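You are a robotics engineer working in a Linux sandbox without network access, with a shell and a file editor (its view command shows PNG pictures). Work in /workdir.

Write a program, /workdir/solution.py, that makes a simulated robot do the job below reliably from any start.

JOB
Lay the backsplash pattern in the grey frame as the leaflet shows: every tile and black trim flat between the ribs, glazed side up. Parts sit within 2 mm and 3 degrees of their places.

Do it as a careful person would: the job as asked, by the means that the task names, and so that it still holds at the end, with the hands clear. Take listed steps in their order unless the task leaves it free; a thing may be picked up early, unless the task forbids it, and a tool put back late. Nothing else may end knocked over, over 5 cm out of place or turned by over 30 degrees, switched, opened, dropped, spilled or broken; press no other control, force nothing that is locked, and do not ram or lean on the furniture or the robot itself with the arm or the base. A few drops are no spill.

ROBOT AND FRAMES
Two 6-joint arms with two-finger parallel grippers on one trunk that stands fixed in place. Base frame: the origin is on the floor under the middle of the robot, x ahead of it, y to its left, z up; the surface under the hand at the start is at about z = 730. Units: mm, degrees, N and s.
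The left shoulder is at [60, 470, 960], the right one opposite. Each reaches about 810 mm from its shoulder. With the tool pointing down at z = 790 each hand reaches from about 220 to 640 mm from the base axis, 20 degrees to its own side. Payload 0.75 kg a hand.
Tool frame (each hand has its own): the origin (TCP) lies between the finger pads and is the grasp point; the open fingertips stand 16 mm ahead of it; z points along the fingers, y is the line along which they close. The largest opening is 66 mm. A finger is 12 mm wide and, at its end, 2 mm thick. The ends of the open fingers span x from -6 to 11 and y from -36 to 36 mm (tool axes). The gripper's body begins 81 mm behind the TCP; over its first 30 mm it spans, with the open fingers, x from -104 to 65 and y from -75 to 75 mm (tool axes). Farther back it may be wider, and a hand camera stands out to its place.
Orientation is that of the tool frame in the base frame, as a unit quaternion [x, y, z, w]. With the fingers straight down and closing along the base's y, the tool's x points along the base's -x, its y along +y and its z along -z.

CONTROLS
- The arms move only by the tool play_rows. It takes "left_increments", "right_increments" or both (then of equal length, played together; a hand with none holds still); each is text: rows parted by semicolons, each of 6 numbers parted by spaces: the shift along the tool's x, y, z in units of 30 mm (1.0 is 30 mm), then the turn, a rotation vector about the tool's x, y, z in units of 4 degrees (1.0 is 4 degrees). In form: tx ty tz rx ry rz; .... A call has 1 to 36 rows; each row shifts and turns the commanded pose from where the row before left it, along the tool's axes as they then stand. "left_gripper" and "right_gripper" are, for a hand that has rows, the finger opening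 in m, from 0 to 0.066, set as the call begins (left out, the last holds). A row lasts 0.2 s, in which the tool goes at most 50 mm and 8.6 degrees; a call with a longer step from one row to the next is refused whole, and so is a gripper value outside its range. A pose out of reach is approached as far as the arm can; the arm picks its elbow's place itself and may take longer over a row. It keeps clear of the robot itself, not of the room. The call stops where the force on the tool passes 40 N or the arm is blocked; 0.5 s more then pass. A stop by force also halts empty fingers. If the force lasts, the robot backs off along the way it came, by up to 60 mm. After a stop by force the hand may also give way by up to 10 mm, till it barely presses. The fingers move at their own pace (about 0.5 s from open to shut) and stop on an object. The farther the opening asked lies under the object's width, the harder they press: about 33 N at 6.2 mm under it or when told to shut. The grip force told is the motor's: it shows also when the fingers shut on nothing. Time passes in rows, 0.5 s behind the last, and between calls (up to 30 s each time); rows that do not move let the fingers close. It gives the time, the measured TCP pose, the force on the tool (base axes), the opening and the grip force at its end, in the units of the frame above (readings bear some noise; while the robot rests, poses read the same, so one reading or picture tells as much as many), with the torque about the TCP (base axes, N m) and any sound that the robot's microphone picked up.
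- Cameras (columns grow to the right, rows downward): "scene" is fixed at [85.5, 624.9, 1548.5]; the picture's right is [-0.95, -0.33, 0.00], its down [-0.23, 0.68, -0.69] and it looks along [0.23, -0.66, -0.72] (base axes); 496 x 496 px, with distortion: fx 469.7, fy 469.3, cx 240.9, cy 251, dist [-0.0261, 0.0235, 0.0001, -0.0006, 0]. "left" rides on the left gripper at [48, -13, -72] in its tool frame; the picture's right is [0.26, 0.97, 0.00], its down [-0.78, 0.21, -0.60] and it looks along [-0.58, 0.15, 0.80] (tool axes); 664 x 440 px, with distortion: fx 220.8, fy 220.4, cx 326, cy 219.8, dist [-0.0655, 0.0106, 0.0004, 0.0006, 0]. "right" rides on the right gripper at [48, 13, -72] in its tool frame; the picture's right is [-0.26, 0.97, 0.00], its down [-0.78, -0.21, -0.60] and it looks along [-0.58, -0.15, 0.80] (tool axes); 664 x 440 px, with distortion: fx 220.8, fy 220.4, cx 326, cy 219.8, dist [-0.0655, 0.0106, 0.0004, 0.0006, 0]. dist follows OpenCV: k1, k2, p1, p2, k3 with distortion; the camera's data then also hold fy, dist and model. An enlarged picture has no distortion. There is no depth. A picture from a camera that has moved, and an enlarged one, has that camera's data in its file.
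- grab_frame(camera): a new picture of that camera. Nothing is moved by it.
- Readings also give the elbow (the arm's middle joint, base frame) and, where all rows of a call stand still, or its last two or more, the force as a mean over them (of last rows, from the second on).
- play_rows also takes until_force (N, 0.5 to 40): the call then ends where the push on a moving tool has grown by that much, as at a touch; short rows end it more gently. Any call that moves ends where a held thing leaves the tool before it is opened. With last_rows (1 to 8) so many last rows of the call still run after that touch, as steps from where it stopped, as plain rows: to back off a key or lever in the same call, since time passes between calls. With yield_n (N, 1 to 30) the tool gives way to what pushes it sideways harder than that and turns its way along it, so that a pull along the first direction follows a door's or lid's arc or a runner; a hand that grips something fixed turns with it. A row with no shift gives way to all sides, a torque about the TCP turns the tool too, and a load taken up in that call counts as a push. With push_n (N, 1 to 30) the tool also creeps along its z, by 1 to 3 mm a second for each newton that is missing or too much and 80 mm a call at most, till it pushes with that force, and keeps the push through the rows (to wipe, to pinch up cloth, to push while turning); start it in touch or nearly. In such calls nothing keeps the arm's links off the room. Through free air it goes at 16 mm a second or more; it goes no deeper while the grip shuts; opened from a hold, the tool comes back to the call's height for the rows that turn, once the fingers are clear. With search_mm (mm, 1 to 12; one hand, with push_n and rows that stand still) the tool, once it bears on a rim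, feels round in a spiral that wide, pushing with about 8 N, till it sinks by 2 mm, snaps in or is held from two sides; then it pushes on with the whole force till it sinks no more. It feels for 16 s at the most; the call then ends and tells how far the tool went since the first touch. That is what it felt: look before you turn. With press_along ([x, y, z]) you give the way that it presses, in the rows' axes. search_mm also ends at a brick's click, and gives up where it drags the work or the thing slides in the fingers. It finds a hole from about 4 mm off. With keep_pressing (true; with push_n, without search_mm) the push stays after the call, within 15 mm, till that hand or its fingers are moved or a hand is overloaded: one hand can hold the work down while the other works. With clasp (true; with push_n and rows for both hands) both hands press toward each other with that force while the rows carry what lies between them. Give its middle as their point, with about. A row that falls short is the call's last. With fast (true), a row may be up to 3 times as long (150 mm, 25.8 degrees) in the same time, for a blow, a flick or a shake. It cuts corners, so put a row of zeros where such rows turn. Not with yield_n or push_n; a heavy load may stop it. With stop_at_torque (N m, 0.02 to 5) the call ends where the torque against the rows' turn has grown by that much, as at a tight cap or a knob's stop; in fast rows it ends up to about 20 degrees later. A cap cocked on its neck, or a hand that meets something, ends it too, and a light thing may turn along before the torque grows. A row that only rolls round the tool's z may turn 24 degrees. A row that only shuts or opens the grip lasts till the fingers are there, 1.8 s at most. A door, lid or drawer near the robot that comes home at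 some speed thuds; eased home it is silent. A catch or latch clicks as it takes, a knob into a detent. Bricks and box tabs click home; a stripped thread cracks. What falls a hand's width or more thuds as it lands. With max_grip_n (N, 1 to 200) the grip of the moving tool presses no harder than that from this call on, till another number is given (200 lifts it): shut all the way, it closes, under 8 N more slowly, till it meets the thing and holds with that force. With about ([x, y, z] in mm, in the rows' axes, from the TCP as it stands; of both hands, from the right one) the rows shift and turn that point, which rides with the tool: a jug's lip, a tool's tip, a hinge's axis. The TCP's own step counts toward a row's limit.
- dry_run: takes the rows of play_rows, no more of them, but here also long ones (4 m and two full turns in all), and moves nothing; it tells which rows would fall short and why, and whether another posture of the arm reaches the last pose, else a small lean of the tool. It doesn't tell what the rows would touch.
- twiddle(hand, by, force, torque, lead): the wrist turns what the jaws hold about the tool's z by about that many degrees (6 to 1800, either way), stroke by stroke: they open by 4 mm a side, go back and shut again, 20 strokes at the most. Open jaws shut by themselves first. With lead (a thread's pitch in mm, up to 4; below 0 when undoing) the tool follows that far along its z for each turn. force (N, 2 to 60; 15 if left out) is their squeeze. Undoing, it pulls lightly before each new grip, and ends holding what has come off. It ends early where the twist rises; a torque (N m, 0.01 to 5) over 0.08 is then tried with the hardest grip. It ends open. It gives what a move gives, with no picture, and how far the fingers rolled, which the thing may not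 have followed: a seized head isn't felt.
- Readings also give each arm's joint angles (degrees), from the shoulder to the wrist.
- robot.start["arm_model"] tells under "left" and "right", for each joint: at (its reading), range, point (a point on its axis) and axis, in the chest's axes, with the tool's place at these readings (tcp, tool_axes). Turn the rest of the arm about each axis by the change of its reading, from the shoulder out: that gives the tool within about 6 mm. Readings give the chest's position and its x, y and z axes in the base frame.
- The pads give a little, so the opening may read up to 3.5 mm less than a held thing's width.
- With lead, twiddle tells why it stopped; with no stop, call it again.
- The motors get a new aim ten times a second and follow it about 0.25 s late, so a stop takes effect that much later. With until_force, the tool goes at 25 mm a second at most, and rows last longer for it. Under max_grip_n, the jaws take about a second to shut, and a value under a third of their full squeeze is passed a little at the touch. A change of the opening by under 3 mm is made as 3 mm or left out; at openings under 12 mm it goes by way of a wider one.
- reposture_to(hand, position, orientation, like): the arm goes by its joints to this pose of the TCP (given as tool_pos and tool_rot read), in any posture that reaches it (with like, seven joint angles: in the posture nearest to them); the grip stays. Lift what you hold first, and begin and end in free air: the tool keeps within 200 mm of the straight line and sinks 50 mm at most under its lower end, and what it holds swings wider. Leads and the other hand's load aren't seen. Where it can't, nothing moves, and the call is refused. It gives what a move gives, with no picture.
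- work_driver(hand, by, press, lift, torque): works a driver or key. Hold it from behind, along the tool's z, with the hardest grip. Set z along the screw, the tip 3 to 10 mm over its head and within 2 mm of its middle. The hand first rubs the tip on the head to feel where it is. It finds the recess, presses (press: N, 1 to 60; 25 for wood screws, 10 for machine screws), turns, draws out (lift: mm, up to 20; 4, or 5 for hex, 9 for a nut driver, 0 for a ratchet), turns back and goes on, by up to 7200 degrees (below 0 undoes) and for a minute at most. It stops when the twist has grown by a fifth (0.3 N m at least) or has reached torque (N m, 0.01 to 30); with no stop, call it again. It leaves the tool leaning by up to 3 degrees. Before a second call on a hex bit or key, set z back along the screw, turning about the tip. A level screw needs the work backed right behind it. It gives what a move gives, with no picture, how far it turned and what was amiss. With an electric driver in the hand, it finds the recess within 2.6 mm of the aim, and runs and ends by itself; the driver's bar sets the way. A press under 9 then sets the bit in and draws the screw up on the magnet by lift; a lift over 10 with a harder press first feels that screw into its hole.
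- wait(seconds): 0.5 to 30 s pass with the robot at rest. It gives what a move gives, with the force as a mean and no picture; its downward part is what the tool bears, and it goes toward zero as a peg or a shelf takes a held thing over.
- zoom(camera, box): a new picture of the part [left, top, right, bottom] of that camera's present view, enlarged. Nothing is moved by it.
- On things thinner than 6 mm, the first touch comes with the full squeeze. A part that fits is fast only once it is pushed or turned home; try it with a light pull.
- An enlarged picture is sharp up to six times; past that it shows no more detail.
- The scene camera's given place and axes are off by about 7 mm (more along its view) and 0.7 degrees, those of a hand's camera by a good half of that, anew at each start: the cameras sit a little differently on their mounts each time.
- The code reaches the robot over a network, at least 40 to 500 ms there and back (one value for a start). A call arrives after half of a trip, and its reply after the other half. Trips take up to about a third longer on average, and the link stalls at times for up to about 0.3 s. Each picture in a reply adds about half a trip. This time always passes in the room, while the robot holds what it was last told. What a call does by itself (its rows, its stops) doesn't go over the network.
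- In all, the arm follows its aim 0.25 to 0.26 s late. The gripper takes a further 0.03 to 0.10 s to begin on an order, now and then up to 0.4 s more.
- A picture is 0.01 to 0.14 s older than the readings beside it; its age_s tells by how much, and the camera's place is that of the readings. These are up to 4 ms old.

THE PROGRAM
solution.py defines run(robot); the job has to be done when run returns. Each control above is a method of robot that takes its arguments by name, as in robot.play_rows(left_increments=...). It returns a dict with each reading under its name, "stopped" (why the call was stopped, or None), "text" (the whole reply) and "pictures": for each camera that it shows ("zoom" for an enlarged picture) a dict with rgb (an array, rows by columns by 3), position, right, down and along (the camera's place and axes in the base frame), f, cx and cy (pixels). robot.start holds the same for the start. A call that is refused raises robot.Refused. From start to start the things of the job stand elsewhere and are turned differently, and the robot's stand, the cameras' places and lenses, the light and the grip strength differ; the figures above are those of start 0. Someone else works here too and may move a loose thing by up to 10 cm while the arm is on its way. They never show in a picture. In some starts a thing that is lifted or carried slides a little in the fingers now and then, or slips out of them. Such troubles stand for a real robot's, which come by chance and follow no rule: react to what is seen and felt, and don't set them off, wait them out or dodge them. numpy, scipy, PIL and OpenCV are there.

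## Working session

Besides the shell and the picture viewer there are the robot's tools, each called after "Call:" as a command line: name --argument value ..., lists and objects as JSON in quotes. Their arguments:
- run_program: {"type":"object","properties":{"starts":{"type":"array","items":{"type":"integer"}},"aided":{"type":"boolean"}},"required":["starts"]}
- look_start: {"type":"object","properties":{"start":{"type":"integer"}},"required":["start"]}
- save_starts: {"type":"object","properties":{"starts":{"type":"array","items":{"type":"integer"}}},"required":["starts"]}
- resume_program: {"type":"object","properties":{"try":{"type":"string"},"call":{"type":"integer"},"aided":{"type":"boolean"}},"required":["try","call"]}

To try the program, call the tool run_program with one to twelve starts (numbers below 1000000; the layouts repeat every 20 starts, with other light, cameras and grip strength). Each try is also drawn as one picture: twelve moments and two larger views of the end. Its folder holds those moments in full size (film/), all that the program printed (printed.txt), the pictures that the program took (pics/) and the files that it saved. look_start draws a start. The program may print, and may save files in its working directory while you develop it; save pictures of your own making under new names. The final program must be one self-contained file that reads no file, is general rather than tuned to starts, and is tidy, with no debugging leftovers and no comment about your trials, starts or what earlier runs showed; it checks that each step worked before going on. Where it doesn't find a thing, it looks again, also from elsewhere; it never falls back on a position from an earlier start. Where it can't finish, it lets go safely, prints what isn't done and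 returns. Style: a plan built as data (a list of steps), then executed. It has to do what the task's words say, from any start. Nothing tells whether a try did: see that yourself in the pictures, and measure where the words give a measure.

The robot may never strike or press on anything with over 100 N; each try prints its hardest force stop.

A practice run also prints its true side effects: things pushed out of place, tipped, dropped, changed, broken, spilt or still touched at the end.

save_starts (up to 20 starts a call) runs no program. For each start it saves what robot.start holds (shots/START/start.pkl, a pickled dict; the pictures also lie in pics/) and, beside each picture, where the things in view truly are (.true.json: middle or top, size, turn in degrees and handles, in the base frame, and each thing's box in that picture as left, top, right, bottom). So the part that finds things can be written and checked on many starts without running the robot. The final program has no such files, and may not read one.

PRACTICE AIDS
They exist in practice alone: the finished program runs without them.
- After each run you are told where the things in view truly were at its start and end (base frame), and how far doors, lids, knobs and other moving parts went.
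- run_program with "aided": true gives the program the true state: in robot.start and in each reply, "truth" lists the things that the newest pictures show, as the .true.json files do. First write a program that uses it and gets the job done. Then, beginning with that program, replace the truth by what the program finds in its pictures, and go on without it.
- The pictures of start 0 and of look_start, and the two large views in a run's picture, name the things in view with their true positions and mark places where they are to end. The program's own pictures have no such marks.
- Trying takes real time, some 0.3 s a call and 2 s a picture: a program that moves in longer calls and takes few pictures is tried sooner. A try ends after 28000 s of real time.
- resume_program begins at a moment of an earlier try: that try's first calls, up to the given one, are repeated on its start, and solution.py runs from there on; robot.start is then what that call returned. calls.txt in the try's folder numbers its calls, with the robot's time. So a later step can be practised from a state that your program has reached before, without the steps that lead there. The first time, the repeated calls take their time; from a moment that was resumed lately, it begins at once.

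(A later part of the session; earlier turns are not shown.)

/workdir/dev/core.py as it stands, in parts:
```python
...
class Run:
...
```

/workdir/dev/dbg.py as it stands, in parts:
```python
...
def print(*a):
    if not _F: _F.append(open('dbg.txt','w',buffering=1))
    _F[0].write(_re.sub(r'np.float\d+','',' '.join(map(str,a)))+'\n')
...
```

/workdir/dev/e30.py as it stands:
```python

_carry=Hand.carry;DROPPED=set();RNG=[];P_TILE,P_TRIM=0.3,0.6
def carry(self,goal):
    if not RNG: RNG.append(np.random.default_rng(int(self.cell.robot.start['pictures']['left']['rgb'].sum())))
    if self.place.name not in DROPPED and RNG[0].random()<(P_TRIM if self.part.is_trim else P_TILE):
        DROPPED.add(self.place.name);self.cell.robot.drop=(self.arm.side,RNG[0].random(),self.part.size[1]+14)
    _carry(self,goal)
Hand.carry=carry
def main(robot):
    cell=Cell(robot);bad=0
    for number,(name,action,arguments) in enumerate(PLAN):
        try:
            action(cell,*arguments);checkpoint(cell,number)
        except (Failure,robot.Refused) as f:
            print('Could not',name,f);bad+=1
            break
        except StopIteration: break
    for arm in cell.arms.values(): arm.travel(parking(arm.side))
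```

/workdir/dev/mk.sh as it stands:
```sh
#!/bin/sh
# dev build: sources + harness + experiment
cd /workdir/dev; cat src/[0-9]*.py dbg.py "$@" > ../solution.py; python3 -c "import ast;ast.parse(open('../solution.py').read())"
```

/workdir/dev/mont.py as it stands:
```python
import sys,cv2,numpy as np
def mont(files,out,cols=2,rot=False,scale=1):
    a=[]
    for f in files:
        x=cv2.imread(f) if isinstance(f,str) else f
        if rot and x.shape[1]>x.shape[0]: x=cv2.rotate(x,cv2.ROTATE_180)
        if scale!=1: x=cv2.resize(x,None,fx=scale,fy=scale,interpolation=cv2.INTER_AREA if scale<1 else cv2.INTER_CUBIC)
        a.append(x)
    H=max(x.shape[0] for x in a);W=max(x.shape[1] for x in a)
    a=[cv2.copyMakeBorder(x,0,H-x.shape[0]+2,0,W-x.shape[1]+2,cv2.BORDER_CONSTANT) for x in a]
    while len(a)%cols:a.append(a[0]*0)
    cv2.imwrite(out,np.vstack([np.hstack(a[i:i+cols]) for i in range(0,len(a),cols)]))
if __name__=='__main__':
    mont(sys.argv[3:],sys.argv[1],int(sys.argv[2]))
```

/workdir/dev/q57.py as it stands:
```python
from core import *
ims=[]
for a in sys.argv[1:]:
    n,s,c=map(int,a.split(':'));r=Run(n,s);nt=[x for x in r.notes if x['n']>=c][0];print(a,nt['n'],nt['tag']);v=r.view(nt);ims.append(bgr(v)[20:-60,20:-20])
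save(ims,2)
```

View /workdir/runs/035_start343/film.png

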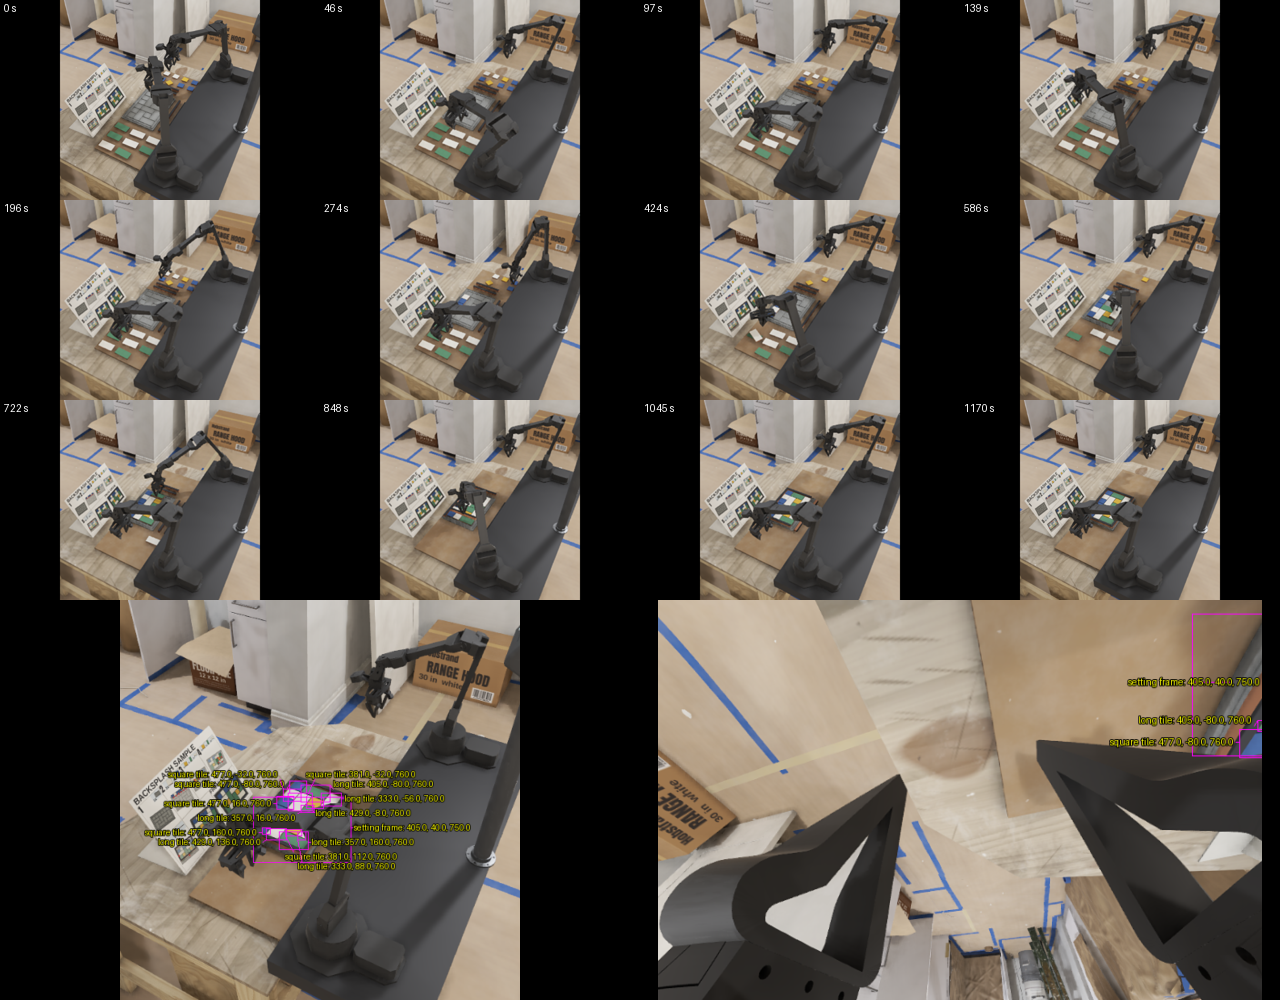

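```bash
cd /workdir/dev; sed -i 's/P_TILE,P_TRIM=0.3,0.6/P_TILE,P_TRIM=0.2,0.5/' e30.py; ./mk.sh e30.py; cat dig.py
```

```text
import sys,glob,re
for d in sorted(glob.glob(f'/workdir/runs/{int(sys.argv[1]):03d}_start{sys.argv[2] if len(sys.argv)>2 else "*"}')):
    L=open((glob.glob(d+'/dbg.txt')+[d+'/printed.txt'])[0]).read().split('\n');print('==',d.split('/')[-1],[l for l in L if l.startswith('calls')],[l for l in L if l.startswith('checkpoint')][-1:])
    out=[];place=None
    for l in L:
        l=re.sub(r'np.float\d+','',l)
        if l.startswith('   STEP'):
            m=re.match(r'   STEP (.*?) (lay|put_down|stand_up|shove|clear_away) (\w+) (\S+) call (\d+)',l);name=m[1].replace(' tile at row ',' r').replace(', column ','c')
            if name!=place: out.append([name]);place=name
            out[-1].append(f'{m[2]}:{m[3][0]}@{m[5]}')
        elif l.startswith('   [stopped]'): out and out[-1].append('SLIP!' if 'held thing' in l else 'STOP!')
        elif l and not l.startswith(('   ','checkpoint','calls')): (out[-1] if out else print(l) or []).append('<'+('drop' if 'INJECTED' in l else 'slip' if 'held thing' in l or 'on its way: stopped in row' in l and 'force' not in l else l[l.find(':')+1:][:60].strip())+'>' if not l.startswith('Could') else '<<'+l[:100]+'>>')
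    for o in out:
        acts=[a.split(':')[0] for a in o[1:]]
        normal=(['lay'],['put_down','lay']) if 'trim' not in o[0] else (['lay','shove'],['put_down','lay','shove'])
        if acts not in normal: print('  ',' '.join(o))
```

Call:
run_program --starts '[2000,2001,2002,2003,2004,2005,2009,2010,2012,2013]' --aided true

```text
start 2000: the program ran to its end; ended at 2356 s after 1337 calls; force stops 0; side effects: none; picture: runs/036_start2000/film.png
truly, at the start (base frame, mm): setting frame middle [405.0, -60.0, 750.0], turned -90.0 degrees; long tile middle [355.0, 179.0, 748.0], turned 3.0 degrees; long tile middle [355.0, 345.0, 748.0], turned -2.0 degrees; long tile middle [473.0, 262.0, 748.0], turned 0.0 degrees; long tile middle [237.0, 179.0, 748.0], turned 2.0 degrees; square tile middle [396.0, -371.0, 748.0], turned -119.0 degrees; long tile middle [355.0, 262.0, 748.0], turned 3.0 degrees; long tile middle [473.0, 179.0, 748.0], turned -2.0 degrees; long tile middle [237.0, 262.0, 748.0], turned 0.0 degrees; long tile middle [473.0, 345.0, 748.0], turned 2.0 degrees; square tile middle [315.0, -465.0, 748.0], turned -93.0 degrees; square tile middle [235.0, -385.0, 748.0], turned -87.0 degrees; square tile middle [395.0, -465.0, 748.0], turned -92.0 degrees; square tile middle [485.0, -373.0, 748.0], turned 118.0 degrees; square tile middle [235.0, -465.0, 748.0], turned -88.0 degrees; square tile middle [475.0, -465.0, 748.0], turned -93.0 degrees
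truly, at the end (base frame, mm): setting frame middle [405.0, -60.0, 750.0], turned -90.0 degrees; long tile middle [333.0, -12.0, 760.0], turned -90.0 degrees; long tile middle [357.0, -84.0, 760.0], turned 180.0 degrees; long tile middle [357.0, 60.0, 760.0], turned 0.0 degrees; long tile middle [333.0, -156.0, 760.0], turned 90.0 degrees; square tile middle [381.0, -132.0, 760.0], turned 1.0 degrees; long tile middle [429.0, -108.0, 760.0], turned -90.0 degrees; long tile middle [405.0, -36.0, 760.0], turned 0.0 degrees; long tile middle [405.0, -180.0, 760.0], turned 180.0 degrees; long tile middle [429.0, 36.0, 760.0], turned -90.0 degrees; square tile middle [381.0, 12.0, 760.0], turned 90.0 degrees; square tile middle [476.0, -180.0, 760.0], turned -1.0 degrees; square tile middle [477.0, 12.0, 760.0], turned 0.0 degrees; square tile middle [477.0, -36.0, 760.0], turned 0.0 degrees; square tile middle [477.0, -84.0, 760.0], turned 0.0 degrees; square tile middle [477.0, -132.0, 760.0], turned 0.0 degrees
calls 1337 s 3346

start 2001: the program ran to its end; ended at 1012 s after 762 calls; force stops 0; side effects: none; picture: runs/036_start2001/film.png
truly, at the start (base frame, mm): setting frame middle [505.0, -10.0, 750.0], turned -90.0 degrees; long tile middle [455.0, 229.0, 748.0], turned 3.0 degrees; long tile middle [436.0, 404.0, 748.0], turned -75.0 degrees; long tile middle [573.0, 312.0, 748.0], turned 0.0 degrees; long tile middle [337.0, 229.0, 748.0], turned 2.0 degrees; square tile middle [495.0, -335.0, 748.0], turned -93.0 degrees; long tile middle [455.0, 312.0, 748.0], turned 3.0 degrees; long tile middle [573.0, 229.0, 748.0], turned -2.0 degrees; long tile middle [337.0, 312.0, 748.0], turned 0.0 degrees; long tile middle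 [573.0, 395.0, 748.0], turned 2.0 degrees; square tile middle [415.0, -415.0, 748.0], turned -93.0 degrees; square tile middle [335.0, -335.0, 748.0], turned -87.0 degrees; square tile middle [495.0, -415.0, 748.0], turned -92.0 degrees; square tile middle [575.0, -335.0, 748.0], turned -90.0 degrees; square tile middle [323.0, -420.0, 748.0], turned -116.0 degrees; square tile middle [575.0, -415.0, 748.0], turned -93.0 degrees
truly, at the end (base frame, mm): setting frame middle [505.0, -10.0, 750.0], turned -90.0 degrees; long tile middle [433.0, 38.0, 760.0], turned -90.0 degrees; long tile middle [457.0, -34.0, 760.0], turned -180.0 degrees; long tile middle [457.0, 110.0, 760.0], turned 0.0 degrees; long tile middle [433.0, -106.0, 760.0], turned -91.0 degrees; square tile middle [481.0, 62.0, 760.0], turned 0.0 degrees; long tile middle [529.0, -58.0, 760.0], turned -90.0 degrees; long tile middle [505.0, 14.0, 760.0], turned 0.0 degrees; long tile middle [505.0, -130.0, 760.0], turned 180.0 degrees; long tile middle [529.0, 86.0, 760.0], turned -90.0 degrees; square tile middle [481.0, -82.0, 760.0], turned -90.0 degrees; square tile middle [577.0, 110.0, 760.0], turned 0.0 degrees; square tile middle [577.0, 62.0, 760.0], turned 0.0 degrees; square tile middle [577.0, 14.0, 760.0], turned -90.0 degrees; square tile middle [577.0, -130.0, 760.0], turned -91.0 degrees; square tile middle [577.0, -82.0, 760.0], turned -90.0 degrees
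calls 762 s 1604

start 2002: the program ran to its end; ended at 1474 s after 1033 calls; force stops 0; side effects: none; picture: runs/036_start2002/film.png
truly, at the start (base frame, mm): setting frame middle [455.0, 90.0, 750.0], turned -90.0 degrees; long tile middle [405.0, 329.0, 748.0], turned 3.0 degrees; long tile middle [405.0, 495.0, 748.0], turned -2.0 degrees; long tile middle [523.0, 412.0, 748.0], turned 0.0 degrees; long tile middle [287.0, 329.0, 748.0], turned 2.0 degrees; square tile middle [445.0, -235.0, 748.0], turned -93.0 degrees; long tile middle [405.0, 412.0, 748.0], turned 3.0 degrees; long tile middle [523.0, 329.0, 748.0], turned -2.0 degrees; long tile middle [287.0, 412.0, 748.0], turned 0.0 degrees; long tile middle [537.0, 497.0, 748.0], turned -7.0 degrees; square tile middle [365.0, -315.0, 748.0], turned -93.0 degrees; square tile middle [268.0, -226.0, 748.0], turned 174.0 degrees; square tile middle [445.0, -315.0, 748.0], turned -92.0 degrees; square tile middle [525.0, -235.0, 748.0], turned -90.0 degrees; square tile middle [285.0, -315.0, 748.0], turned -88.0 degrees; square tile middle [525.0, -315.0, 748.0], turned -93.0 degrees
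truly, at the end (base frame, mm): setting frame middle [455.0, 90.0, 750.0], turned -90.0 degrees; long tile middle [383.0, 138.0, 760.0], turned -90.0 degrees; long tile middle [407.0, 66.0, 760.0], turned 0.0 degrees; long tile middle [407.0, 210.0, 760.0], turned 0.0 degrees; long tile middle [383.0, -6.0, 760.0], turned -90.0 degrees; square tile middle [431.0, 162.0, 760.0], turned 0.0 degrees; long tile middle [479.0, 186.0, 760.0], turned -90.0 degrees; long tile middle [455.0, 114.0, 760.0], turned 0.0 degrees; long tile middle [455.0, -30.0, 760.0], turned 180.0 degrees; long tile middle [479.0, 42.0, 760.0], turned -90.0 degrees; square tile middle [431.0, 18.0, 760.0], turned -90.0 degrees; square tile middle [527.0, 114.0, 760.0], turned 90.0 degrees; square tile middle [527.0, 162.0, 760.0], turned -90.0 degrees; square tile middle [527.0, -30.0, 760.0], turned -90.0 degrees; square tile middle [527.0, 210.0, 760.0], turned -89.0 degrees; square tile middle [527.0, 18.0, 760.0], turned 1.0 degrees
calls 1033 s 2124

start 2003: the program ran to its end; ended at 1418 s after 1003 calls; force stops 0; side effects: none; picture: runs/036_start2003/film.png
truly, at the start (base frame, mm): setting frame middle [405.0, 40.0, 750.0], turned -90.0 degrees; long tile middle [355.0, 279.0, 748.0], turned 3.0 degrees; long tile middle [355.0, 445.0, 748.0], turned -2.0 degrees; long tile middle [473.0, 362.0, 748.0], turned 0.0 degrees; long tile middle [237.0, 279.0, 748.0], turned 2.0 degrees; square tile middle [407.0, -271.0, 748.0], turned -122.0 degrees; long tile middle [355.0, 362.0, 748.0], turned 3.0 degrees; long tile middle [473.0, 279.0, 748.0], turned -2.0 degrees; long tile middle [237.0, 362.0, 748.0], turned 0.0 degrees; long tile middle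 [473.0, 445.0, 748.0], turned 2.0 degrees; square tile middle [315.0, -365.0, 748.0], turned -93.0 degrees; square tile middle [235.0, -285.0, 748.0], turned -87.0 degrees; square tile middle [395.0, -365.0, 748.0], turned -92.0 degrees; square tile middle [475.0, -285.0, 748.0], turned -90.0 degrees; square tile middle [235.0, -365.0, 748.0], turned -88.0 degrees; square tile middle [475.0, -365.0, 748.0], turned -93.0 degrees
truly, at the end (base frame, mm): setting frame middle [386.0, 16.0, 750.0], turned -90.0 degrees; long tile middle [410.0, -32.0, 760.0], turned -90.0 degrees; long tile middle [338.0, 136.0, 760.0], turned 1.0 degrees; long tile middle [338.0, -8.0, 760.0], turned 0.0 degrees; long tile middle [314.0, -80.0, 760.0], turned -90.0 degrees; square tile middle [362.0, 88.0, 760.0], turned -90.0 degrees; long tile middle [314.0, 64.0, 760.0], turned -90.0 degrees; long tile middle [386.0, 41.0, 760.0], turned 0.0 degrees; long tile middle [386.0, -104.0, 760.0], turned 180.0 degrees; long tile middle [410.0, 112.0, 760.0], turned -90.0 degrees; square tile middle [362.0, -56.0, 760.0], turned 0.0 degrees; square tile middle [458.0, 136.0, 760.0], turned -91.0 degrees; square tile middle [458.0, 88.0, 760.0], turned -90.0 degrees; square tile middle [457.0, -8.0, 760.0], turned -90.0 degrees; square tile middle [458.0, -103.0, 760.0], turned 0.0 degrees; square tile middle [458.0, -56.0, 760.0], turned 0.0 degrees
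calls 1003 s 2083

start 2004: the program ran to its end; ended at 828 s after 542 calls; force stops 1, the hardest at 40 N; side effects: none; picture: runs/036_start2004/film.png
truly, at the start (base frame, mm): setting frame middle [555.0, 90.0, 750.0], turned -90.0 degrees; long tile middle [505.0, 329.0, 748.0], turned 3.0 degrees; long tile middle [505.0, 495.0, 748.0], turned -2.0 degrees; long tile middle [635.0, 408.0, 748.0], turned -167.0 degrees; long tile middle [387.0, 329.0, 748.0], turned 2.0 degrees; square tile middle [551.0, -255.0, 748.0], turned -5.0 degrees; long tile middle [505.0, 412.0, 748.0], turned 3.0 degrees; long tile middle [623.0, 329.0, 748.0], turned -2.0 degrees; long tile middle [387.0, 412.0, 748.0], turned 0.0 degrees; long tile middle [623.0, 495.0, 748.0], turned 2.0 degrees; square tile middle [465.0, -315.0, 748.0], turned -93.0 degrees; square tile middle [393.0, -247.0, 748.0], turned 46.0 degrees; square tile middle [539.0, -323.0, 748.0], turned -6.0 degrees; square tile middle [625.0, -235.0, 748.0], turned -90.0 degrees; square tile middle [385.0, -315.0, 748.0], turned -88.0 degrees; square tile middle [625.0, -315.0, 748.0], turned -93.0 degrees
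truly, at the end (base frame, mm): setting frame middle [555.0, 90.0, 750.0], turned -90.0 degrees; long tile middle [505.0, 329.0, 748.0], turned 3.0 degrees; long tile middle [505.0, 495.0, 748.0], turned -2.0 degrees; long tile middle [635.0, 408.0, 748.0], turned -167.0 degrees; long tile middle [387.0, 329.0, 748.0], turned 2.0 degrees; square tile middle [551.0, -255.0, 748.0], turned -5.0 degrees; long tile middle [505.0, 412.0, 748.0], turned 3.0 degrees; long tile middle [623.0, 329.0, 748.0], turned -2.0 degrees; long tile middle [387.0, 412.0, 748.0], turned 0.0 degrees; long tile middle [623.0, 495.0, 748.0], turned 2.0 degrees; square tile middle [465.0, -315.0, 748.0], turned -93.0 degrees; square tile middle [627.0, 66.0, 760.0], turned 90.0 degrees; square tile middle [627.0, 18.0, 760.0], turned 90.0 degrees; square tile middle [623.0, -92.0, 757.0], turned 90.0 degrees; square tile middle [627.0, 114.0, 760.0], turned 0.0 degrees; square tile middle [627.0, 162.0, 760.0], turned 90.0 degrees
calls 542 s 1082

start 2005: the program ran to its end; ended at 1184 s after 904 calls; force stops 0; side effects: none; picture: runs/036_start2005/film.png
truly, at the start (base frame, mm): setting frame middle [455.0, 40.0, 750.0], turned -90.0 degrees; long tile middle [405.0, 279.0, 748.0], turned 3.0 degrees; long tile middle [405.0, 445.0, 748.0], turned -2.0 degrees; long tile middle [523.0, 362.0, 748.0], turned 0.0 degrees; long tile middle [306.0, 274.0, 748.0], turned 88.0 degrees; square tile middle [445.0, -285.0, 748.0], turned -93.0 degrees; long tile middle [405.0, 362.0, 748.0], turned 3.0 degrees; long tile middle [523.0, 279.0, 748.0], turned -2.0 degrees; long tile middle [285.0, 376.0, 748.0], turned 177.0 degrees; long tile middle [523.0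, 445.0, 748.0], turned 2.0 degrees; square tile middle [365.0, -365.0, 748.0], turned -93.0 degrees; square tile middle [289.0, -275.0, 748.0], turned 176.0 degrees; square tile middle [445.0, -365.0, 748.0], turned -92.0 degrees; square tile middle [540.0, -277.0, 748.0], turned -132.0 degrees; square tile middle [285.0, -365.0, 748.0], turned -88.0 degrees; square tile middle [525.0, -365.0, 748.0], turned -93.0 degrees
truly, at the end (base frame, mm): setting frame middle [455.0, 40.0, 750.0], turned -90.0 degrees; long tile middle [383.0, 88.0, 760.0], turned -90.0 degrees; long tile middle [407.0, 15.0, 760.0], turned 0.0 degrees; long tile middle [407.0, 160.0, 760.0], turned 0.0 degrees; long tile middle [383.0, -56.0, 760.0], turned 90.0 degrees; square tile middle [431.0, 111.0, 760.0], turned 0.0 degrees; long tile middle [479.0, -8.0, 760.0], turned -90.0 degrees; long tile middle [455.0, 64.0, 760.0], turned 0.0 degrees; long tile middle [455.0, -80.0, 760.0], turned 0.0 degrees; long tile middle [479.0, 136.0, 760.0], turned -90.0 degrees; square tile middle [431.0, -32.0, 760.0], turned 0.0 degrees; square tile middle [527.0, 160.0, 760.0], turned -179.0 degrees; square tile middle [527.0, 111.0, 760.0], turned -90.0 degrees; square tile middle [527.0, 16.0, 760.0], turned -90.0 degrees; square tile middle [527.0, -80.0, 760.0], turned -90.0 degrees; square tile middle [527.0, -32.0, 760.0], turned -90.0 degrees
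calls 904 s 1815

start 2009: the program ran to its end; ended at 1504 s after 996 calls; force stops 0; side effects: none; picture: runs/036_start2009/film.png
truly, at the start (base frame, mm): setting frame middle [505.0, 40.0, 750.0], turned -90.0 degrees; long tile middle [455.0, 279.0, 748.0], turned 3.0 degrees; long tile middle [455.0, 445.0, 748.0], turned -2.0 degrees; long tile middle [573.0, 362.0, 748.0], turned 0.0 degrees; long tile middle [337.0, 279.0, 748.0], turned 2.0 degrees; square tile middle [495.0, -285.0, 748.0], turned -93.0 degrees; long tile middle [455.0, 362.0, 748.0], turned 3.0 degrees; long tile middle [589.0, 280.0, 748.0], turned -167.0 degrees; long tile middle [337.0, 362.0, 748.0], turned 0.0 degrees; long tile middle [581.0, 442.0, 748.0], turned -33.0 degrees; square tile middle [415.0, -365.0, 748.0], turned -93.0 degrees; square tile middle [335.0, -285.0, 748.0], turned -87.0 degrees; square tile middle [495.0, -365.0, 748.0], turned -92.0 degrees; square tile middle [575.0, -285.0, 748.0], turned -90.0 degrees; square tile middle [335.0, -365.0, 748.0], turned -88.0 degrees; square tile middle [575.0, -365.0, 748.0], turned -93.0 degrees
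truly, at the end (base frame, mm): setting frame middle [505.0, 39.0, 750.0], turned -90.0 degrees; long tile middle [529.0, 135.0, 760.0], turned -90.0 degrees; long tile middle [457.0, 159.0, 760.0], turned 0.0 degrees; long tile middle [505.0, 63.0, 760.0], turned 0.0 degrees; long tile middle [433.0, -57.0, 760.0], turned -90.0 degrees; square tile middle [481.0, 111.0, 760.0], turned 0.0 degrees; long tile middle [433.0, 87.0, 760.0], turned -89.0 degrees; long tile middle [458.0, 15.0, 760.0], turned 180.0 degrees; long tile middle [505.0, -81.0, 760.0], turned 180.0 degrees; long tile middle [529.0, -9.0, 760.0], turned -90.0 degrees; square tile middle [481.0, -33.0, 760.0], turned 0.0 degrees; square tile middle [577.0, 159.0, 760.0], turned -90.0 degrees; square tile middle [577.0, 112.0, 760.0], turned 0.0 degrees; square tile middle [577.0, 15.0, 760.0], turned -90.0 degrees; square tile middle [577.0, -81.0, 760.0], turned 179.0 degrees; square tile middle [577.0, -32.0, 760.0], turned -90.0 degrees
calls 996 s 2267

start 2010: the program ran to its end; ended at 1932 s after 1253 calls; force stops 0; side effects: none; picture: runs/036_start2010/film.png
truly, at the start (base frame, mm): setting frame middle [412.0, 82.0, 750.0], turned -85.0 degrees; long tile middle [355.0, 329.0, 748.0], turned 3.0 degrees; long tile middle [355.0, 495.0, 748.0], turned -2.0 degrees; long tile middle [473.0, 412.0, 748.0], turned 0.0 degrees; long tile middle [237.0, 329.0, 748.0], turned 2.0 degrees; square tile middle [395.0, -235.0, 748.0], turned -93.0 degrees; long tile middle [355.0, 412.0, 748.0], turned 3.0 degrees; long tile middle [473.0, 329.0, 748.0], turned -2.0 degrees; long tile middle [237.0, 412.0, 748.0], turned 0.0 degrees; long tile middle [468.0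, 514.0, 748.0], turned 125.0 degrees; square tile middle [315.0, -315.0, 748.0], turned -93.0 degrees; square tile middle [235.0, -235.0, 748.0], turned -87.0 degrees; square tile middle [395.0, -315.0, 748.0], turned -92.0 degrees; square tile middle [475.0, -235.0, 748.0], turned -90.0 degrees; square tile middle [231.0, -327.0, 748.0], turned 109.0 degrees; square tile middle [475.0, -315.0, 748.0], turned -93.0 degrees
truly, at the end (base frame, mm): setting frame middle [412.0, 82.0, 750.0], turned -85.0 degrees; long tile middle [337.0, 124.0, 760.0], turned -85.0 degrees; long tile middle [367.0, 54.0, 760.0], turned 4.0 degrees; long tile middle [355.0, 197.0, 760.0], turned 5.0 degrees; long tile middle [441.0, 36.0, 760.0], turned -85.0 degrees; square tile middle [383.0, 151.0, 760.0], turned 4.0 degrees; long tile middle [428.0, 179.0, 760.0], turned -85.0 degrees; long tile middle [411.0, 106.0, 760.0], turned 5.0 degrees; long tile middle [422.0, -38.0, 760.0], turned -176.0 degrees; long tile middle [348.0, -20.0, 760.0], turned 95.0 degrees; square tile middle [394.0, 8.0, 760.0], turned -86.0 degrees; square tile middle [482.0, 111.0, 760.0], turned 95.0 degrees; square tile middle [478.0, 159.0, 760.0], turned -85.0 degrees; square tile middle [494.0, -32.0, 760.0], turned -175.0 degrees; square tile middle [475.0, 207.0, 760.0], turned 95.0 degrees; square tile middle [490.0, 16.0, 760.0], turned -86.0 degrees
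calls 1253 s 2737

start 2012: the program ran to its end; ended at 1482 s after 835 calls; force stops 1, the hardest at 40 N; side effects: none; picture: runs/036_start2012/film.png
truly, at the start (base frame, mm): setting frame middle [455.0, -10.0, 750.0], turned -90.0 degrees; long tile middle [405.0, 229.0, 748.0], turned 3.0 degrees; long tile middle [405.0, 395.0, 748.0], turned -2.0 degrees; long tile middle [523.0, 312.0, 748.0], turned 0.0 degrees; long tile middle [287.0, 229.0, 748.0], turned 2.0 degrees; square tile middle [451.0, -329.0, 748.0], turned -106.0 degrees; long tile middle [405.0, 312.0, 748.0], turned 3.0 degrees; long tile middle [537.0, 221.0, 748.0], turned -159.0 degrees; long tile middle [287.0, 312.0, 748.0], turned 0.0 degrees; long tile middle [523.0, 395.0, 748.0], turned 2.0 degrees; square tile middle [365.0, -415.0, 748.0], turned -93.0 degrees; square tile middle [277.0, -351.0, 748.0], turned -99.0 degrees; square tile middle [445.0, -415.0, 748.0], turned -92.0 degrees; square tile middle [543.0, -344.0, 748.0], turned 177.0 degrees; square tile middle [285.0, -415.0, 748.0], turned -88.0 degrees; square tile middle [533.0, -425.0, 748.0], turned -158.0 degrees
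truly, at the end (base frame, mm): setting frame middle [455.0, -10.0, 750.0], turned -90.0 degrees; long tile middle [383.0, 38.0, 760.0], turned -90.0 degrees; long tile middle [407.0, 110.0, 760.0], turned 0.0 degrees; long tile middle [456.0, 14.0, 760.0], turned 0.0 degrees; long tile middle [383.0, -106.0, 760.0], turned -90.0 degrees; square tile middle [431.0, 62.0, 760.0], turned 0.0 degrees; long tile middle [479.0, -58.0, 760.0], turned -90.0 degrees; long tile middle [455.0, -130.0, 760.0], turned 0.0 degrees; long tile middle [407.0, -34.0, 760.0], turned -180.0 degrees; long tile middle [479.0, 86.0, 760.0], turned -90.0 degrees; square tile middle [431.0, -82.0, 760.0], turned 0.0 degrees; square tile middle [528.0, 110.0, 760.0], turned -90.0 degrees; square tile middle [527.0, -82.0, 760.0], turned -90.0 degrees; square tile middle [527.0, 14.0, 760.0], turned -90.0 degrees; square tile middle [527.0, -130.0, 760.0], turned 0.0 degrees; square tile middle [527.0, 62.0, 760.0], turned -90.0 degrees
calls 835 s 2185

start 2013: the program ran to its end; ended at 1409 s after 1003 calls; force stops 0; side effects: none; picture: runs/036_start2013/film.png
truly, at the start (base frame, mm): setting frame middle [555.0, 40.0, 750.0], turned -90.0 degrees; long tile middle [505.0, 279.0, 748.0], turned 3.0 degrees; long tile middle [505.0, 445.0, 748.0], turned -2.0 degrees; long tile middle [623.0, 362.0, 748.0], turned 0.0 degrees; long tile middle [387.0, 279.0, 748.0], turned 2.0 degrees; square tile middle [545.0, -285.0, 748.0], turned -93.0 degrees; long tile middle [505.0, 362.0, 748.0], turned 3.0 degrees; long tile middle [623.0, 279.0, 748.0], turned -2.0 degrees; long tile middle [387.0, 362.0, 748.0], turned 0.0 degrees; long tile middle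 [605.0, 452.0, 748.0], turned -71.0 degrees; square tile middle [464.0, -378.0, 748.0], turned -155.0 degrees; square tile middle [385.0, -285.0, 748.0], turned -87.0 degrees; square tile middle [545.0, -365.0, 748.0], turned -92.0 degrees; square tile middle [625.0, -285.0, 748.0], turned -90.0 degrees; square tile middle [385.0, -365.0, 748.0], turned -88.0 degrees; square tile middle [614.0, -383.0, 748.0], turned -72.0 degrees
truly, at the end (base frame, mm): setting frame middle [555.0, 40.0, 750.0], turned -90.0 degrees; long tile middle [579.0, 136.0, 760.0], turned -90.0 degrees; long tile middle [555.0, 64.0, 760.0], turned 0.0 degrees; long tile middle [555.0, -80.0, 760.0], turned 180.0 degrees; long tile middle [483.0, -56.0, 760.0], turned -90.0 degrees; square tile middle [531.0, -32.0, 760.0], turned -90.0 degrees; long tile middle [483.0, 88.0, 760.0], turned -90.0 degrees; long tile middle [508.0, 15.0, 760.0], turned 0.0 degrees; long tile middle [508.0, 159.0, 760.0], turned 0.0 degrees; long tile middle [579.0, -9.0, 760.0], turned -90.0 degrees; square tile middle [531.0, 112.0, 760.0], turned 0.0 degrees; square tile middle [627.0, 16.0, 760.0], turned 0.0 degrees; square tile middle [627.0, 112.0, 760.0], turned 0.0 degrees; square tile middle [627.0, -80.0, 760.0], turned -90.0 degrees; square tile middle [627.0, 64.0, 760.0], turned 0.0 degrees; square tile middle [627.0, -32.0, 760.0], turned -90.0 degrees
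calls 1003 s 2062
```

```bash
cd /workdir/dev; python3 dig.py 36 | cut -c1-900
```

```text
== 036_start2000 ['calls 1337 real s 3346 robot s 2355.9'] ['checkpoint 13 call 780']
   blue square r1c3 lay:r@59 <drop> lay:r@81
   blue square r1c1 lay:r@105 <drop> lay:l@130
   blue square r1c4 lay:r@155 <drop> shove:r@178
   yellow square r3c2 lay:r@281 SLIP! <slip> lay:r@303
   far trim lay:r@514 <drop> put_down:r@722 lay:r@742 shove:r@768
   left trim lay:r@780 lay:l@810 <drop> lay:l@994 <the frame is no longer where it was seen> lay:l@1019 <the frame is no longer where it was seen> lay:l@1043 <the frame is no longer where it was seen> lay:l@1067 <the frame is no longer where it was seen> lay:l@1091 <the frame is no longer where it was seen> lay:l@1115 <the frame is no longer where it was seen> lay:l@1139 <the frame is no longer where it was seen> lay:l@1167 <the frame is no longer where it was seen> lay:l@1191 <the frame is no longer where it was seen> lay:l@1215 <the frame is no longer where it was seen> lay:l@1239 <the frame is no longer where it was seen> lay:l@1263 <the frame is no longer where it was seen> lay:l@1287 <the frame is no longer where it was seen> lay:l@1311 <the frame is no longer where it was seen> <<Could not lay the left trim the frame is no longer where it was seen>>
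== 036_start2001 ['calls 762 real s 1604 robot s 1011.8'] ['checkpoint 17 call 760']
   far trim lay:r@471 <drop> shove:r@512
   left trim put_down:r@522 <drop> put_down:r@552 lay:l@568 shove:l@593
   near trim lay:r@644 <drop> lay:r@672 shove:r@694
== 036_start2002 ['calls 1033 real s 2124 robot s 1474.1'] ['checkpoint 17 call 1031']
   blue square r1c3 put_down:r@96 lay:l@118 <drop> lay:l@151 SLIP! <slip> lay:l@172
   white long r2c1 lay:l@293 <drop> lay:l@317
   green long r3c1 lay:l@384 <drop> put_down:l@406 lay:l@420
   left trim put_down:r@631 lay:l@650 <drop> stand_up:l@811 lay:l@841 shove:l@868
   right trim lay:r@878 <drop> lay:r@905 shove:r@927
== 036_start2003 ['calls 1003 real s 2083 robot s 1417.5'] ['checkpoint 17 call 1001']
   white square r1c5 lay:r@97 <drop> lay:r@121
   blue square r1c1 put_down:r@201 <the fingers did not come down beside the part> put_down:r@225 <drop> put_down:r@253 lay:l@269
   white long r2c1 lay:l@338 <drop> lay:l@360
   white long r4c2 lay:l@428 SLIP! <slip> lay:l@449
   white long r2c4 lay:l@471 <drop> lay:l@493 SLIP! <slip> lay:l@516
   green long r3c4 lay:l@537 SLIP! <slip>
   left trim put_down:r@691 <drop> lay:l@720 shove:l@747
   right trim put_down:r@757 lay:r@774 <drop> stand_up:r@800 lay:r@826 shove:r@853
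   near trim put_down:r@863 lay:r@882 <drop> lay:r@907 shove:r@934
== 036_start2004 ['calls 542 real s 1082 robot s 827.5'] ['checkpoint 1 call 31']
   blue square r1c6 lay:r@77 <drop> lay:r@265
   white square r1c2 put_down:r@374 lay:l@391 <drop> lay:l@430
   blue square r1c1 lay:l@449 <the fingers did not come down beside the part> lay:l@521 <the fingers did not come down beside the part> STOP! <<Could not lay the far row of tiles the left arm stopped on its way: stopped in row 5 (left hand): th>>
== 036_start2005 ['calls 904 real s 1815 robot s 1183.7'] ['checkpoint 17 call 902']
   blue square r1c4 lay:r@31 <drop> lay:r@55
   green long r3c1 lay:l@317 <drop> put_down:l@340 lay:l@354
   white long r2c4 lay:l@390 <drop> lay:l@412
   white long r4c5 lay:l@559 <drop> lay:l@582
   far trim lay:l@605 <drop> stand_up:l@635 lay:l@663 shove:l@686
   left trim put_down:r@698 <drop> lay:l@727 shove:l@752
== 036_start2009 ['calls 996 real s 2267 robot s 1504.2'] ['checkpoint 17 call 994']
   blue square r1c6 lay:r@117 <drop> lay:r@142
   green long r2c6 put_down:l@461 <drop> put_down:l@486 lay:r@504
   white long r4c5 lay:l@527 SLIP! <slip> lay:l@549
   left trim put_down:r@618 <drop> shove:r@649 stand_up:r@659 lay:l@685 shove:l@707
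   right trim lay:r@717 <drop> stand_up:r@744 lay:r@774 shove:r@805
   near trim lay:l@815 <drop> lay:l@846 SLIP! <slip> stand_up:r@867 lay:l@896 shove:l@924
== 036_start2010 ['calls 1253 real s 2737 robot s 1931.8'] ['checkpoint 17 call 1251']
   blue square r1c6 lay:r@93 <drop> lay:r@125
   blue square r1c3 put_down:r@170 <the fingers did not come down beside the part> put_down:r@190 <drop> put_down:r@214 lay:l@228
   white square r1c2 put_down:r@270 <drop> lay:l@295
   blue square r1c1 put_down:r@337 lay:l@360 <drop> lay:l@383
   white long r2c4 lay:l@521 <drop> lay:l@543
   green long r2c6 put_down:l@617 lay:r@634 <the fingers did not come down beside the part> lay:r@662 <drop> lay:r@686
   white long r4c5 lay:l@711 <drop> lay:l@734
   far trim lay:l@754 <drop> lay:l@876 shove:l@900
   left trim put_down:r@912 lay:l@929 <drop> lay:l@1070 shove:l@1096
== 036_start2012 ['calls 835 real s 2185 robot s 1482.2'] ['checkpoint 17 call 833']
   blue square r1c1 put_down:r@128 <drop> put_down:r@150 lay:l@166
   green long r3c1 lay:l@309 <drop> put_down:l@334 STOP! <the fingers did not come down beside the part> put_down:l@360 lay:l@376
   left trim put_down:r@595 <drop> put_down:r@635 lay:l@655 shove:l@690
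== 036_start2013 ['calls 1003 real s 2062 robot s 1409.2'] ['checkpoint 17 call 1001']
   white square r1c5 lay:r@81 <the part is no longer where it was seen> lay:r@99
   blue square r1c3 put_down:r@127 <drop> put_down:r@153 lay:l@167
   blue square r1c1 put_down:r@259 lay:l@280 <drop> lay:l@305
   white long r2c1 lay:l@356 <drop> lay:l@382
   green long r3c4 lay:l@551 <drop> lay:l@575
   left trim put_down:r@761 lay:l@780 <drop> lay:l@813 shove:l@837
   right trim lay:r@847 <drop> lay:r@876 shove:r@898
```

```bash
cd /workdir/dev; f=../runs/036_start2000/dbg.txt; n=$(grep -n "STEP left trim lay right" $f | head -1 | cut -d: -f1); sed -n "$n,+95p" $f | cut -c1-170 | awk 'NR<32 || NR>52'
```

```text
   STEP left trim lay right 0/0/-30/6.5 call 780 (array([ 1, -1]), 15, 0, (66.14999999999999))
   frame right 1022 1196 moved [-1.07 -1.41 -0.36 -0.22  0.14 -0.13]
   locate short trim [((3.0), 152, 152, 0)] [ 3.14  2.36 -2.58  0.    0.   -0.24]
   frame right 145 210 moved [ 0.34  2.06 -0.67 -0.19 -0.16 -0.39]
   part 152 152 moved [-0.78 -0.74  0.54  0.   -0.03 -0.11] 312.0
   frame right 86 132 moved [-0.25 -0.04  0.11 -0.02  0.01 -0.01]
   part 137 137 moved [-0.01  0.34  0.1   0.    0.04  0.03] 11.0
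   grasp miss [-1.73 -0.87 -0.24  0.09 -0.3   0.24]
   held 57 57 moved [ 0.    0.5  -0.01  0.02  0.39  0.53] 13.4
   held 58 58 moved [-0.   -0.24 -0.01 -0.   -0.11 -0.19] 13.4
   frame right 234 262 moved [ 0.35 -1.05  0.49 -0.04  0.02  0.19]
   gap above [65.73  1.87  6.57]
   frame right 142 150 moved [ 0.1  -0.71  0.41 -0.01 -0.02  0.1 ]
   gap landed [65.64  3.99  1.86] [-0.01 -0.11 -0.05] [ 0.08 -0.68 -0.28  0.55 -0.86 -0.54]
   gap across [66.96 -0.34  0.22] [-66.18  -5.95   5.2   15.54   2.23   0.33] [-0.27 -2.36  0.38  0.13 -0.32 -0.03]
   frame right 254 271 moved [-0.28 -0.66  0.75 -0.01  0.1  -0.05]
   locate short trim [((2.97), 140, 144, 0)] [-1.63 -2.88  1.78 -0.   -0.2   0.93]
   frame right 204 226 moved [ 0.13 -0.61  0.38 -0.06  0.03 -0.01]
   locate short trim [((2.99), 139, 141, 0)] [ 0.28 -0.1  -1.25 -0.01  0.34  0.19]
   SEAT left trim [66.72  4.58  8.54] [-66.47  -2.73   4.46   0.01   2.47   1.12] [0.57 0.56 0.39 0.17 0.22 0.25] 
   STEP left trim lay left 0/0/0/6.5 call 810 (array([ 1, -1]), 12, 0, (18.0))
   frame left 220 340 moved [-0.3  -1.66  0.08  0.06 -0.04  0.15]
   part 121 124 moved [ 0.3  -0.1  -0.12  0.   -0.03 -0.03] 14.0
   frame left 161 255 moved [-0.35 -1.47  0.04  0.12  0.02  0.19]
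   part 119 121 moved [ 0.33  0.22 -0.04  0.   -0.01  0.03] 14.0
   grasp miss [-1.37  1.4   1.08 -0.22  0.03 -0.01]
   held 50 50 moved [-0.    0.14 -0.01  0.    0.11 -0.52] 13.4
left trim: the left arm stopped on its way: INJECTED drop
   frame right 1101 1463 moved [-0.36 -0.38  0.23  0.22  0.09  0.09]
   locate short trim [((1.25), 103, 151, 0)] [-0.2  -1.87  1.72 -0.   -3.14  1.2 ]
   locate long trim [((1.16), 57, 151, 0)] [-0.    4.7   3.6  -0.    0.36  2.38]
   locate long trim [((2.03), 126, 202, 0)] [ 2.06 -7.32 34.93  0.   13.93  2.64]
   locate long trim [((1.14), 72, 120, 0)] [ -0.     1.99  30.71  -0.   -11.97  -0.2 ]
   locate long trim [((1.32), 15, 234, 0)] [  0.01   4.01 -15.24  -0.     3.34   5.4 ]
   locate long trim [((1.43), 31, 41, 0)] [ 0.   -0.49 13.91  0.   -2.36 -1.9 ]
   locate long trim [((1.57), 58, 135, 0)] [ 0.    0.16  0.04 -0.    0.44 -2.28]
   locate long trim [((1.69), 93, 161, 0)] [-0.06 -8.22 19.98  0.   13.51  0.81]
   locate long trim [((1.98), 98, 176, 0)] [-0.02 -4.08 19.18  0.    9.5   0.61]
   locate long trim [((1.16), 18, 51, 0)] [ 0.04 -3.74  1.65 -0.   -0.13 -1.89]
   locate long trim [((1.15), 0, 188, 0)] [ -0.37   5.68 -12.86   0.     0.07   0.16]
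   locate long trim [((1.78), 110, 136, 0)] [-0.01 -6.58 14.66  0.   10.16  1.12]
   frame right 1003 1190 moved [ 0.25 -0.61 -0.12  0.14  0.19  0.13]
   locate long trim [((1.63), 82, 224, 0)] [  0.01  14.63 -29.6   -0.     0.41  -5.43]
   frame right 240 316 moved [0.15 0.52 0.14 0.06 0.03 0.  ]
   locate long trim [((2.17), 64, 76, 0)] [  0.    -3.06 -46.01  -0.    -6.21   2.54]
      found black long trim 0 [315.61 -41.11 767.28  -2.9    3.35  93.76]
   survey missing {} 20
   STEP left trim lay left 0/0/0/6.5 call 994 (array([ 1, -1]), 12, 0, (18.0))
   frame left 445 614 moved [ 0.29 -0.39 -0.33  0.23  0.14  0.11]
   part 119 124 moved [-0.85 -0.75 -0.02 -0.    0.02  0.04] 14.0
   frame left 292 443 moved [ 0.   -0.36 -0.13  0.23  0.16  0.07]
   part 102 109 moved [ 0.   -0.04  0.06  0.    0.02 -0.03] 0.0
   grasp miss [-1.12  0.65  0.25 -0.07  0.28 -0.27]
   held 50 50 moved [-0.    0.07 -0.01 -0.    0.03 -0.18] 13.4
   held 51 51 moved [-0.   -0.01 -0.01 -0.01  0.05  0.01] 13.4
   frame left 179 298 moved [ 0.08 -0.02  0.14  0.18 -0.02  0.07]
left trim: the frame is no longer where it was seen
   frame right 965 1295 moved [-0.04 -0.17  0.23  0.25  0.22  0.03]
   locate short trim [((2.89), 135, 152, 0)] [ 6.01 -1.85  6.97 -0.   -0.56 -1.18]
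   frame left 812 1125 moved [-0.13 -0.04 -0.01  0.14 -0.05  0.02]
   locate short trim [((2.89), 132, 148, 0)] [ 1.25 -0.79  2.52 -0.   -0.88  1.31]
   frame left 632 1088 moved [ 1.38  0.55 -0.43  0.24 -0.16  0.08]
   locate short trim [((2.94), 141, 147, 0)] [-6.13 -0.65  0.34 -0.01 -4.77 -2.19]
      found black short trim 0 [398.18  55.34 795.89   9.63  -0.01 177.49]
   survey missing {} 20
   STEP left trim lay left 0/0/0/6.5 call 1019 (array([ 1, -1]), 12, 0, (18.0))
   frame left 484 654 moved [ 0.16 -0.51 -0.46  0.29  0.28  0.1 ]
   part 120 124 moved [-1.54 -1.   -0.04 -0.    0.02 -0.4 ] 16.0
   frame left 344 495 moved [ 0.04 -0.14 -0.09  0.27  0.21  0.09]
   part 108 112 moved [-1.26  0.14  0.03 -0.    0.04 -0.03] 3.0
   grasp miss [-0.25  0.52 -0.19  0.1  -0.04 -0.13]
   held 48 48 moved [-0.    0.08 -0.01 -0.   -0.    0.04] 13.4
   held 47 49 moved [ 0.    0.02 -0.01 -0.    0.06  0.  ] 13.4
   frame left 200 317 moved [-0.1   0.19  0.47  0.08  0.09 -0.01]
left trim: the frame is no longer where it was seen
```

```bash
cd /workdir/dev; cat q52.py; cat > q83.py <<'E'
from core import *
r=Run(int(sys.argv[1]),int(sys.argv[2]));a,b=map(int,sys.argv[3:5])
print([(n['n'],n['tag'],n['side'][0],len(n['parts'])) for n in r.notes if a<=n['n']<=b])
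E
python3 q83.py 36 2000 500 560;python3 q83.py 36 2000 700 850; python3 q57.py 36:2000:548 36:2000:716 36:2000:826 36:2000:1011
```

```text
from core import *
r=Run(int(sys.argv[1]),int(sys.argv[2]));ims=[]
for n in eval(sys.argv[3]):
    nt=r.note(n);v=r.view(nt);ps=parts_of(nt)
    i=int(sys.argv[4]) if len(sys.argv)>4 else max(range(len(ps)),key=lambda i:(ps[i].stray and not ps[i].place))
    p=ps[i];print(n,nt['tag'],p.kind,twist(p.pose))
    ims.append(show_part(v,p,v.from_base@p.pose,others=ps,crop=False,k=1.5 if 0 else 2)[100:800,200:1250])
save(ims,2,scale=0.75)
[(504, 'landed', 'l', 20), (511, 'seated', 'l', 20), (514, 'laid', 'l', 20), (517, 'at', 'r', 20), (519, 'pick', 'r', 20), (521, 'pick', 'r', 20), (525, 'lifted', 'r', 20), (533, 'at', 'r', 19), (535, 'at', 'r', 19), (537, 'at', 'r', 19), (539, 'at', 'r', 19), (541, 'at', 'r', 19), (543, 'at', 'r', 19), (545, 'at', 'r', 19), (547, 'at', 'r', 19), (550, 'at', 'l', 19), (553, 'at', 'r', 19), (556, 'at', 'l', 19), (559, 'at', 'r', 19)]
[(700, 'at', 'l', 19), (703, 'at', 'r', 19), (706, 'at', 'l', 19), (708, 'at', 'l', 19), (710, 'at', 'l', 19), (713, 'at', 'r', 19), (716, 'at', 'l', 19), (718, 'at', 'l', 19), (720, 'at', 'l', 19), (722, 'at', 'l', 19), (725, 'at', 'r', 19), (730, 'pick', 'r', 19), (732, 'pick', 'r', 19), (736, 'lifted', 'r', 19), (738, 'rest', 'r', 19), (744, 'pick', 'r', 19), (746, 'pick', 'r', 19), (750, 'lifted', 'r', 19), (752, 'hover', 'r', 19), (760, 'landed', 'r', 19), (766, 'at', 'r', 19), (768, 'at', 'r', 19), (770, 'shove', 'r', 19), (778, 'at', 'r', 19), (780, 'at', 'r', 19), (782, 'at', 'r', 19), (784, 'pick', 'r', 19), (786, 'pick', 'r', 19), (792, 'lifted', 'r', 19), (794, 'hover', 'r', 19), (802, 'landed', 'r', 19), (808, 'at', 'r', 19), (810, 'at', 'r', 19), (813, 'pick', 'l',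 19), (815, 'pick', 'l', 19), (819, 'lifted', 'l', 19), (828, 'at', 'r', 18), (831, 'at', 'l', 18), (833, 'at', 'l', 18), (835, 'at', 'l', 18), (837, 'at', 'l', 18), (839, 'at', 'l', 19), (841, 'at', 'l', 19), (843, 'at', 'l', 19), (846, 'at', 'r', 19), (849, 'at', 'l', 19)]
36:2000:548 550 at
36:2000:716 716 at
36:2000:826 828 at
36:2000:1011 1012 at
```

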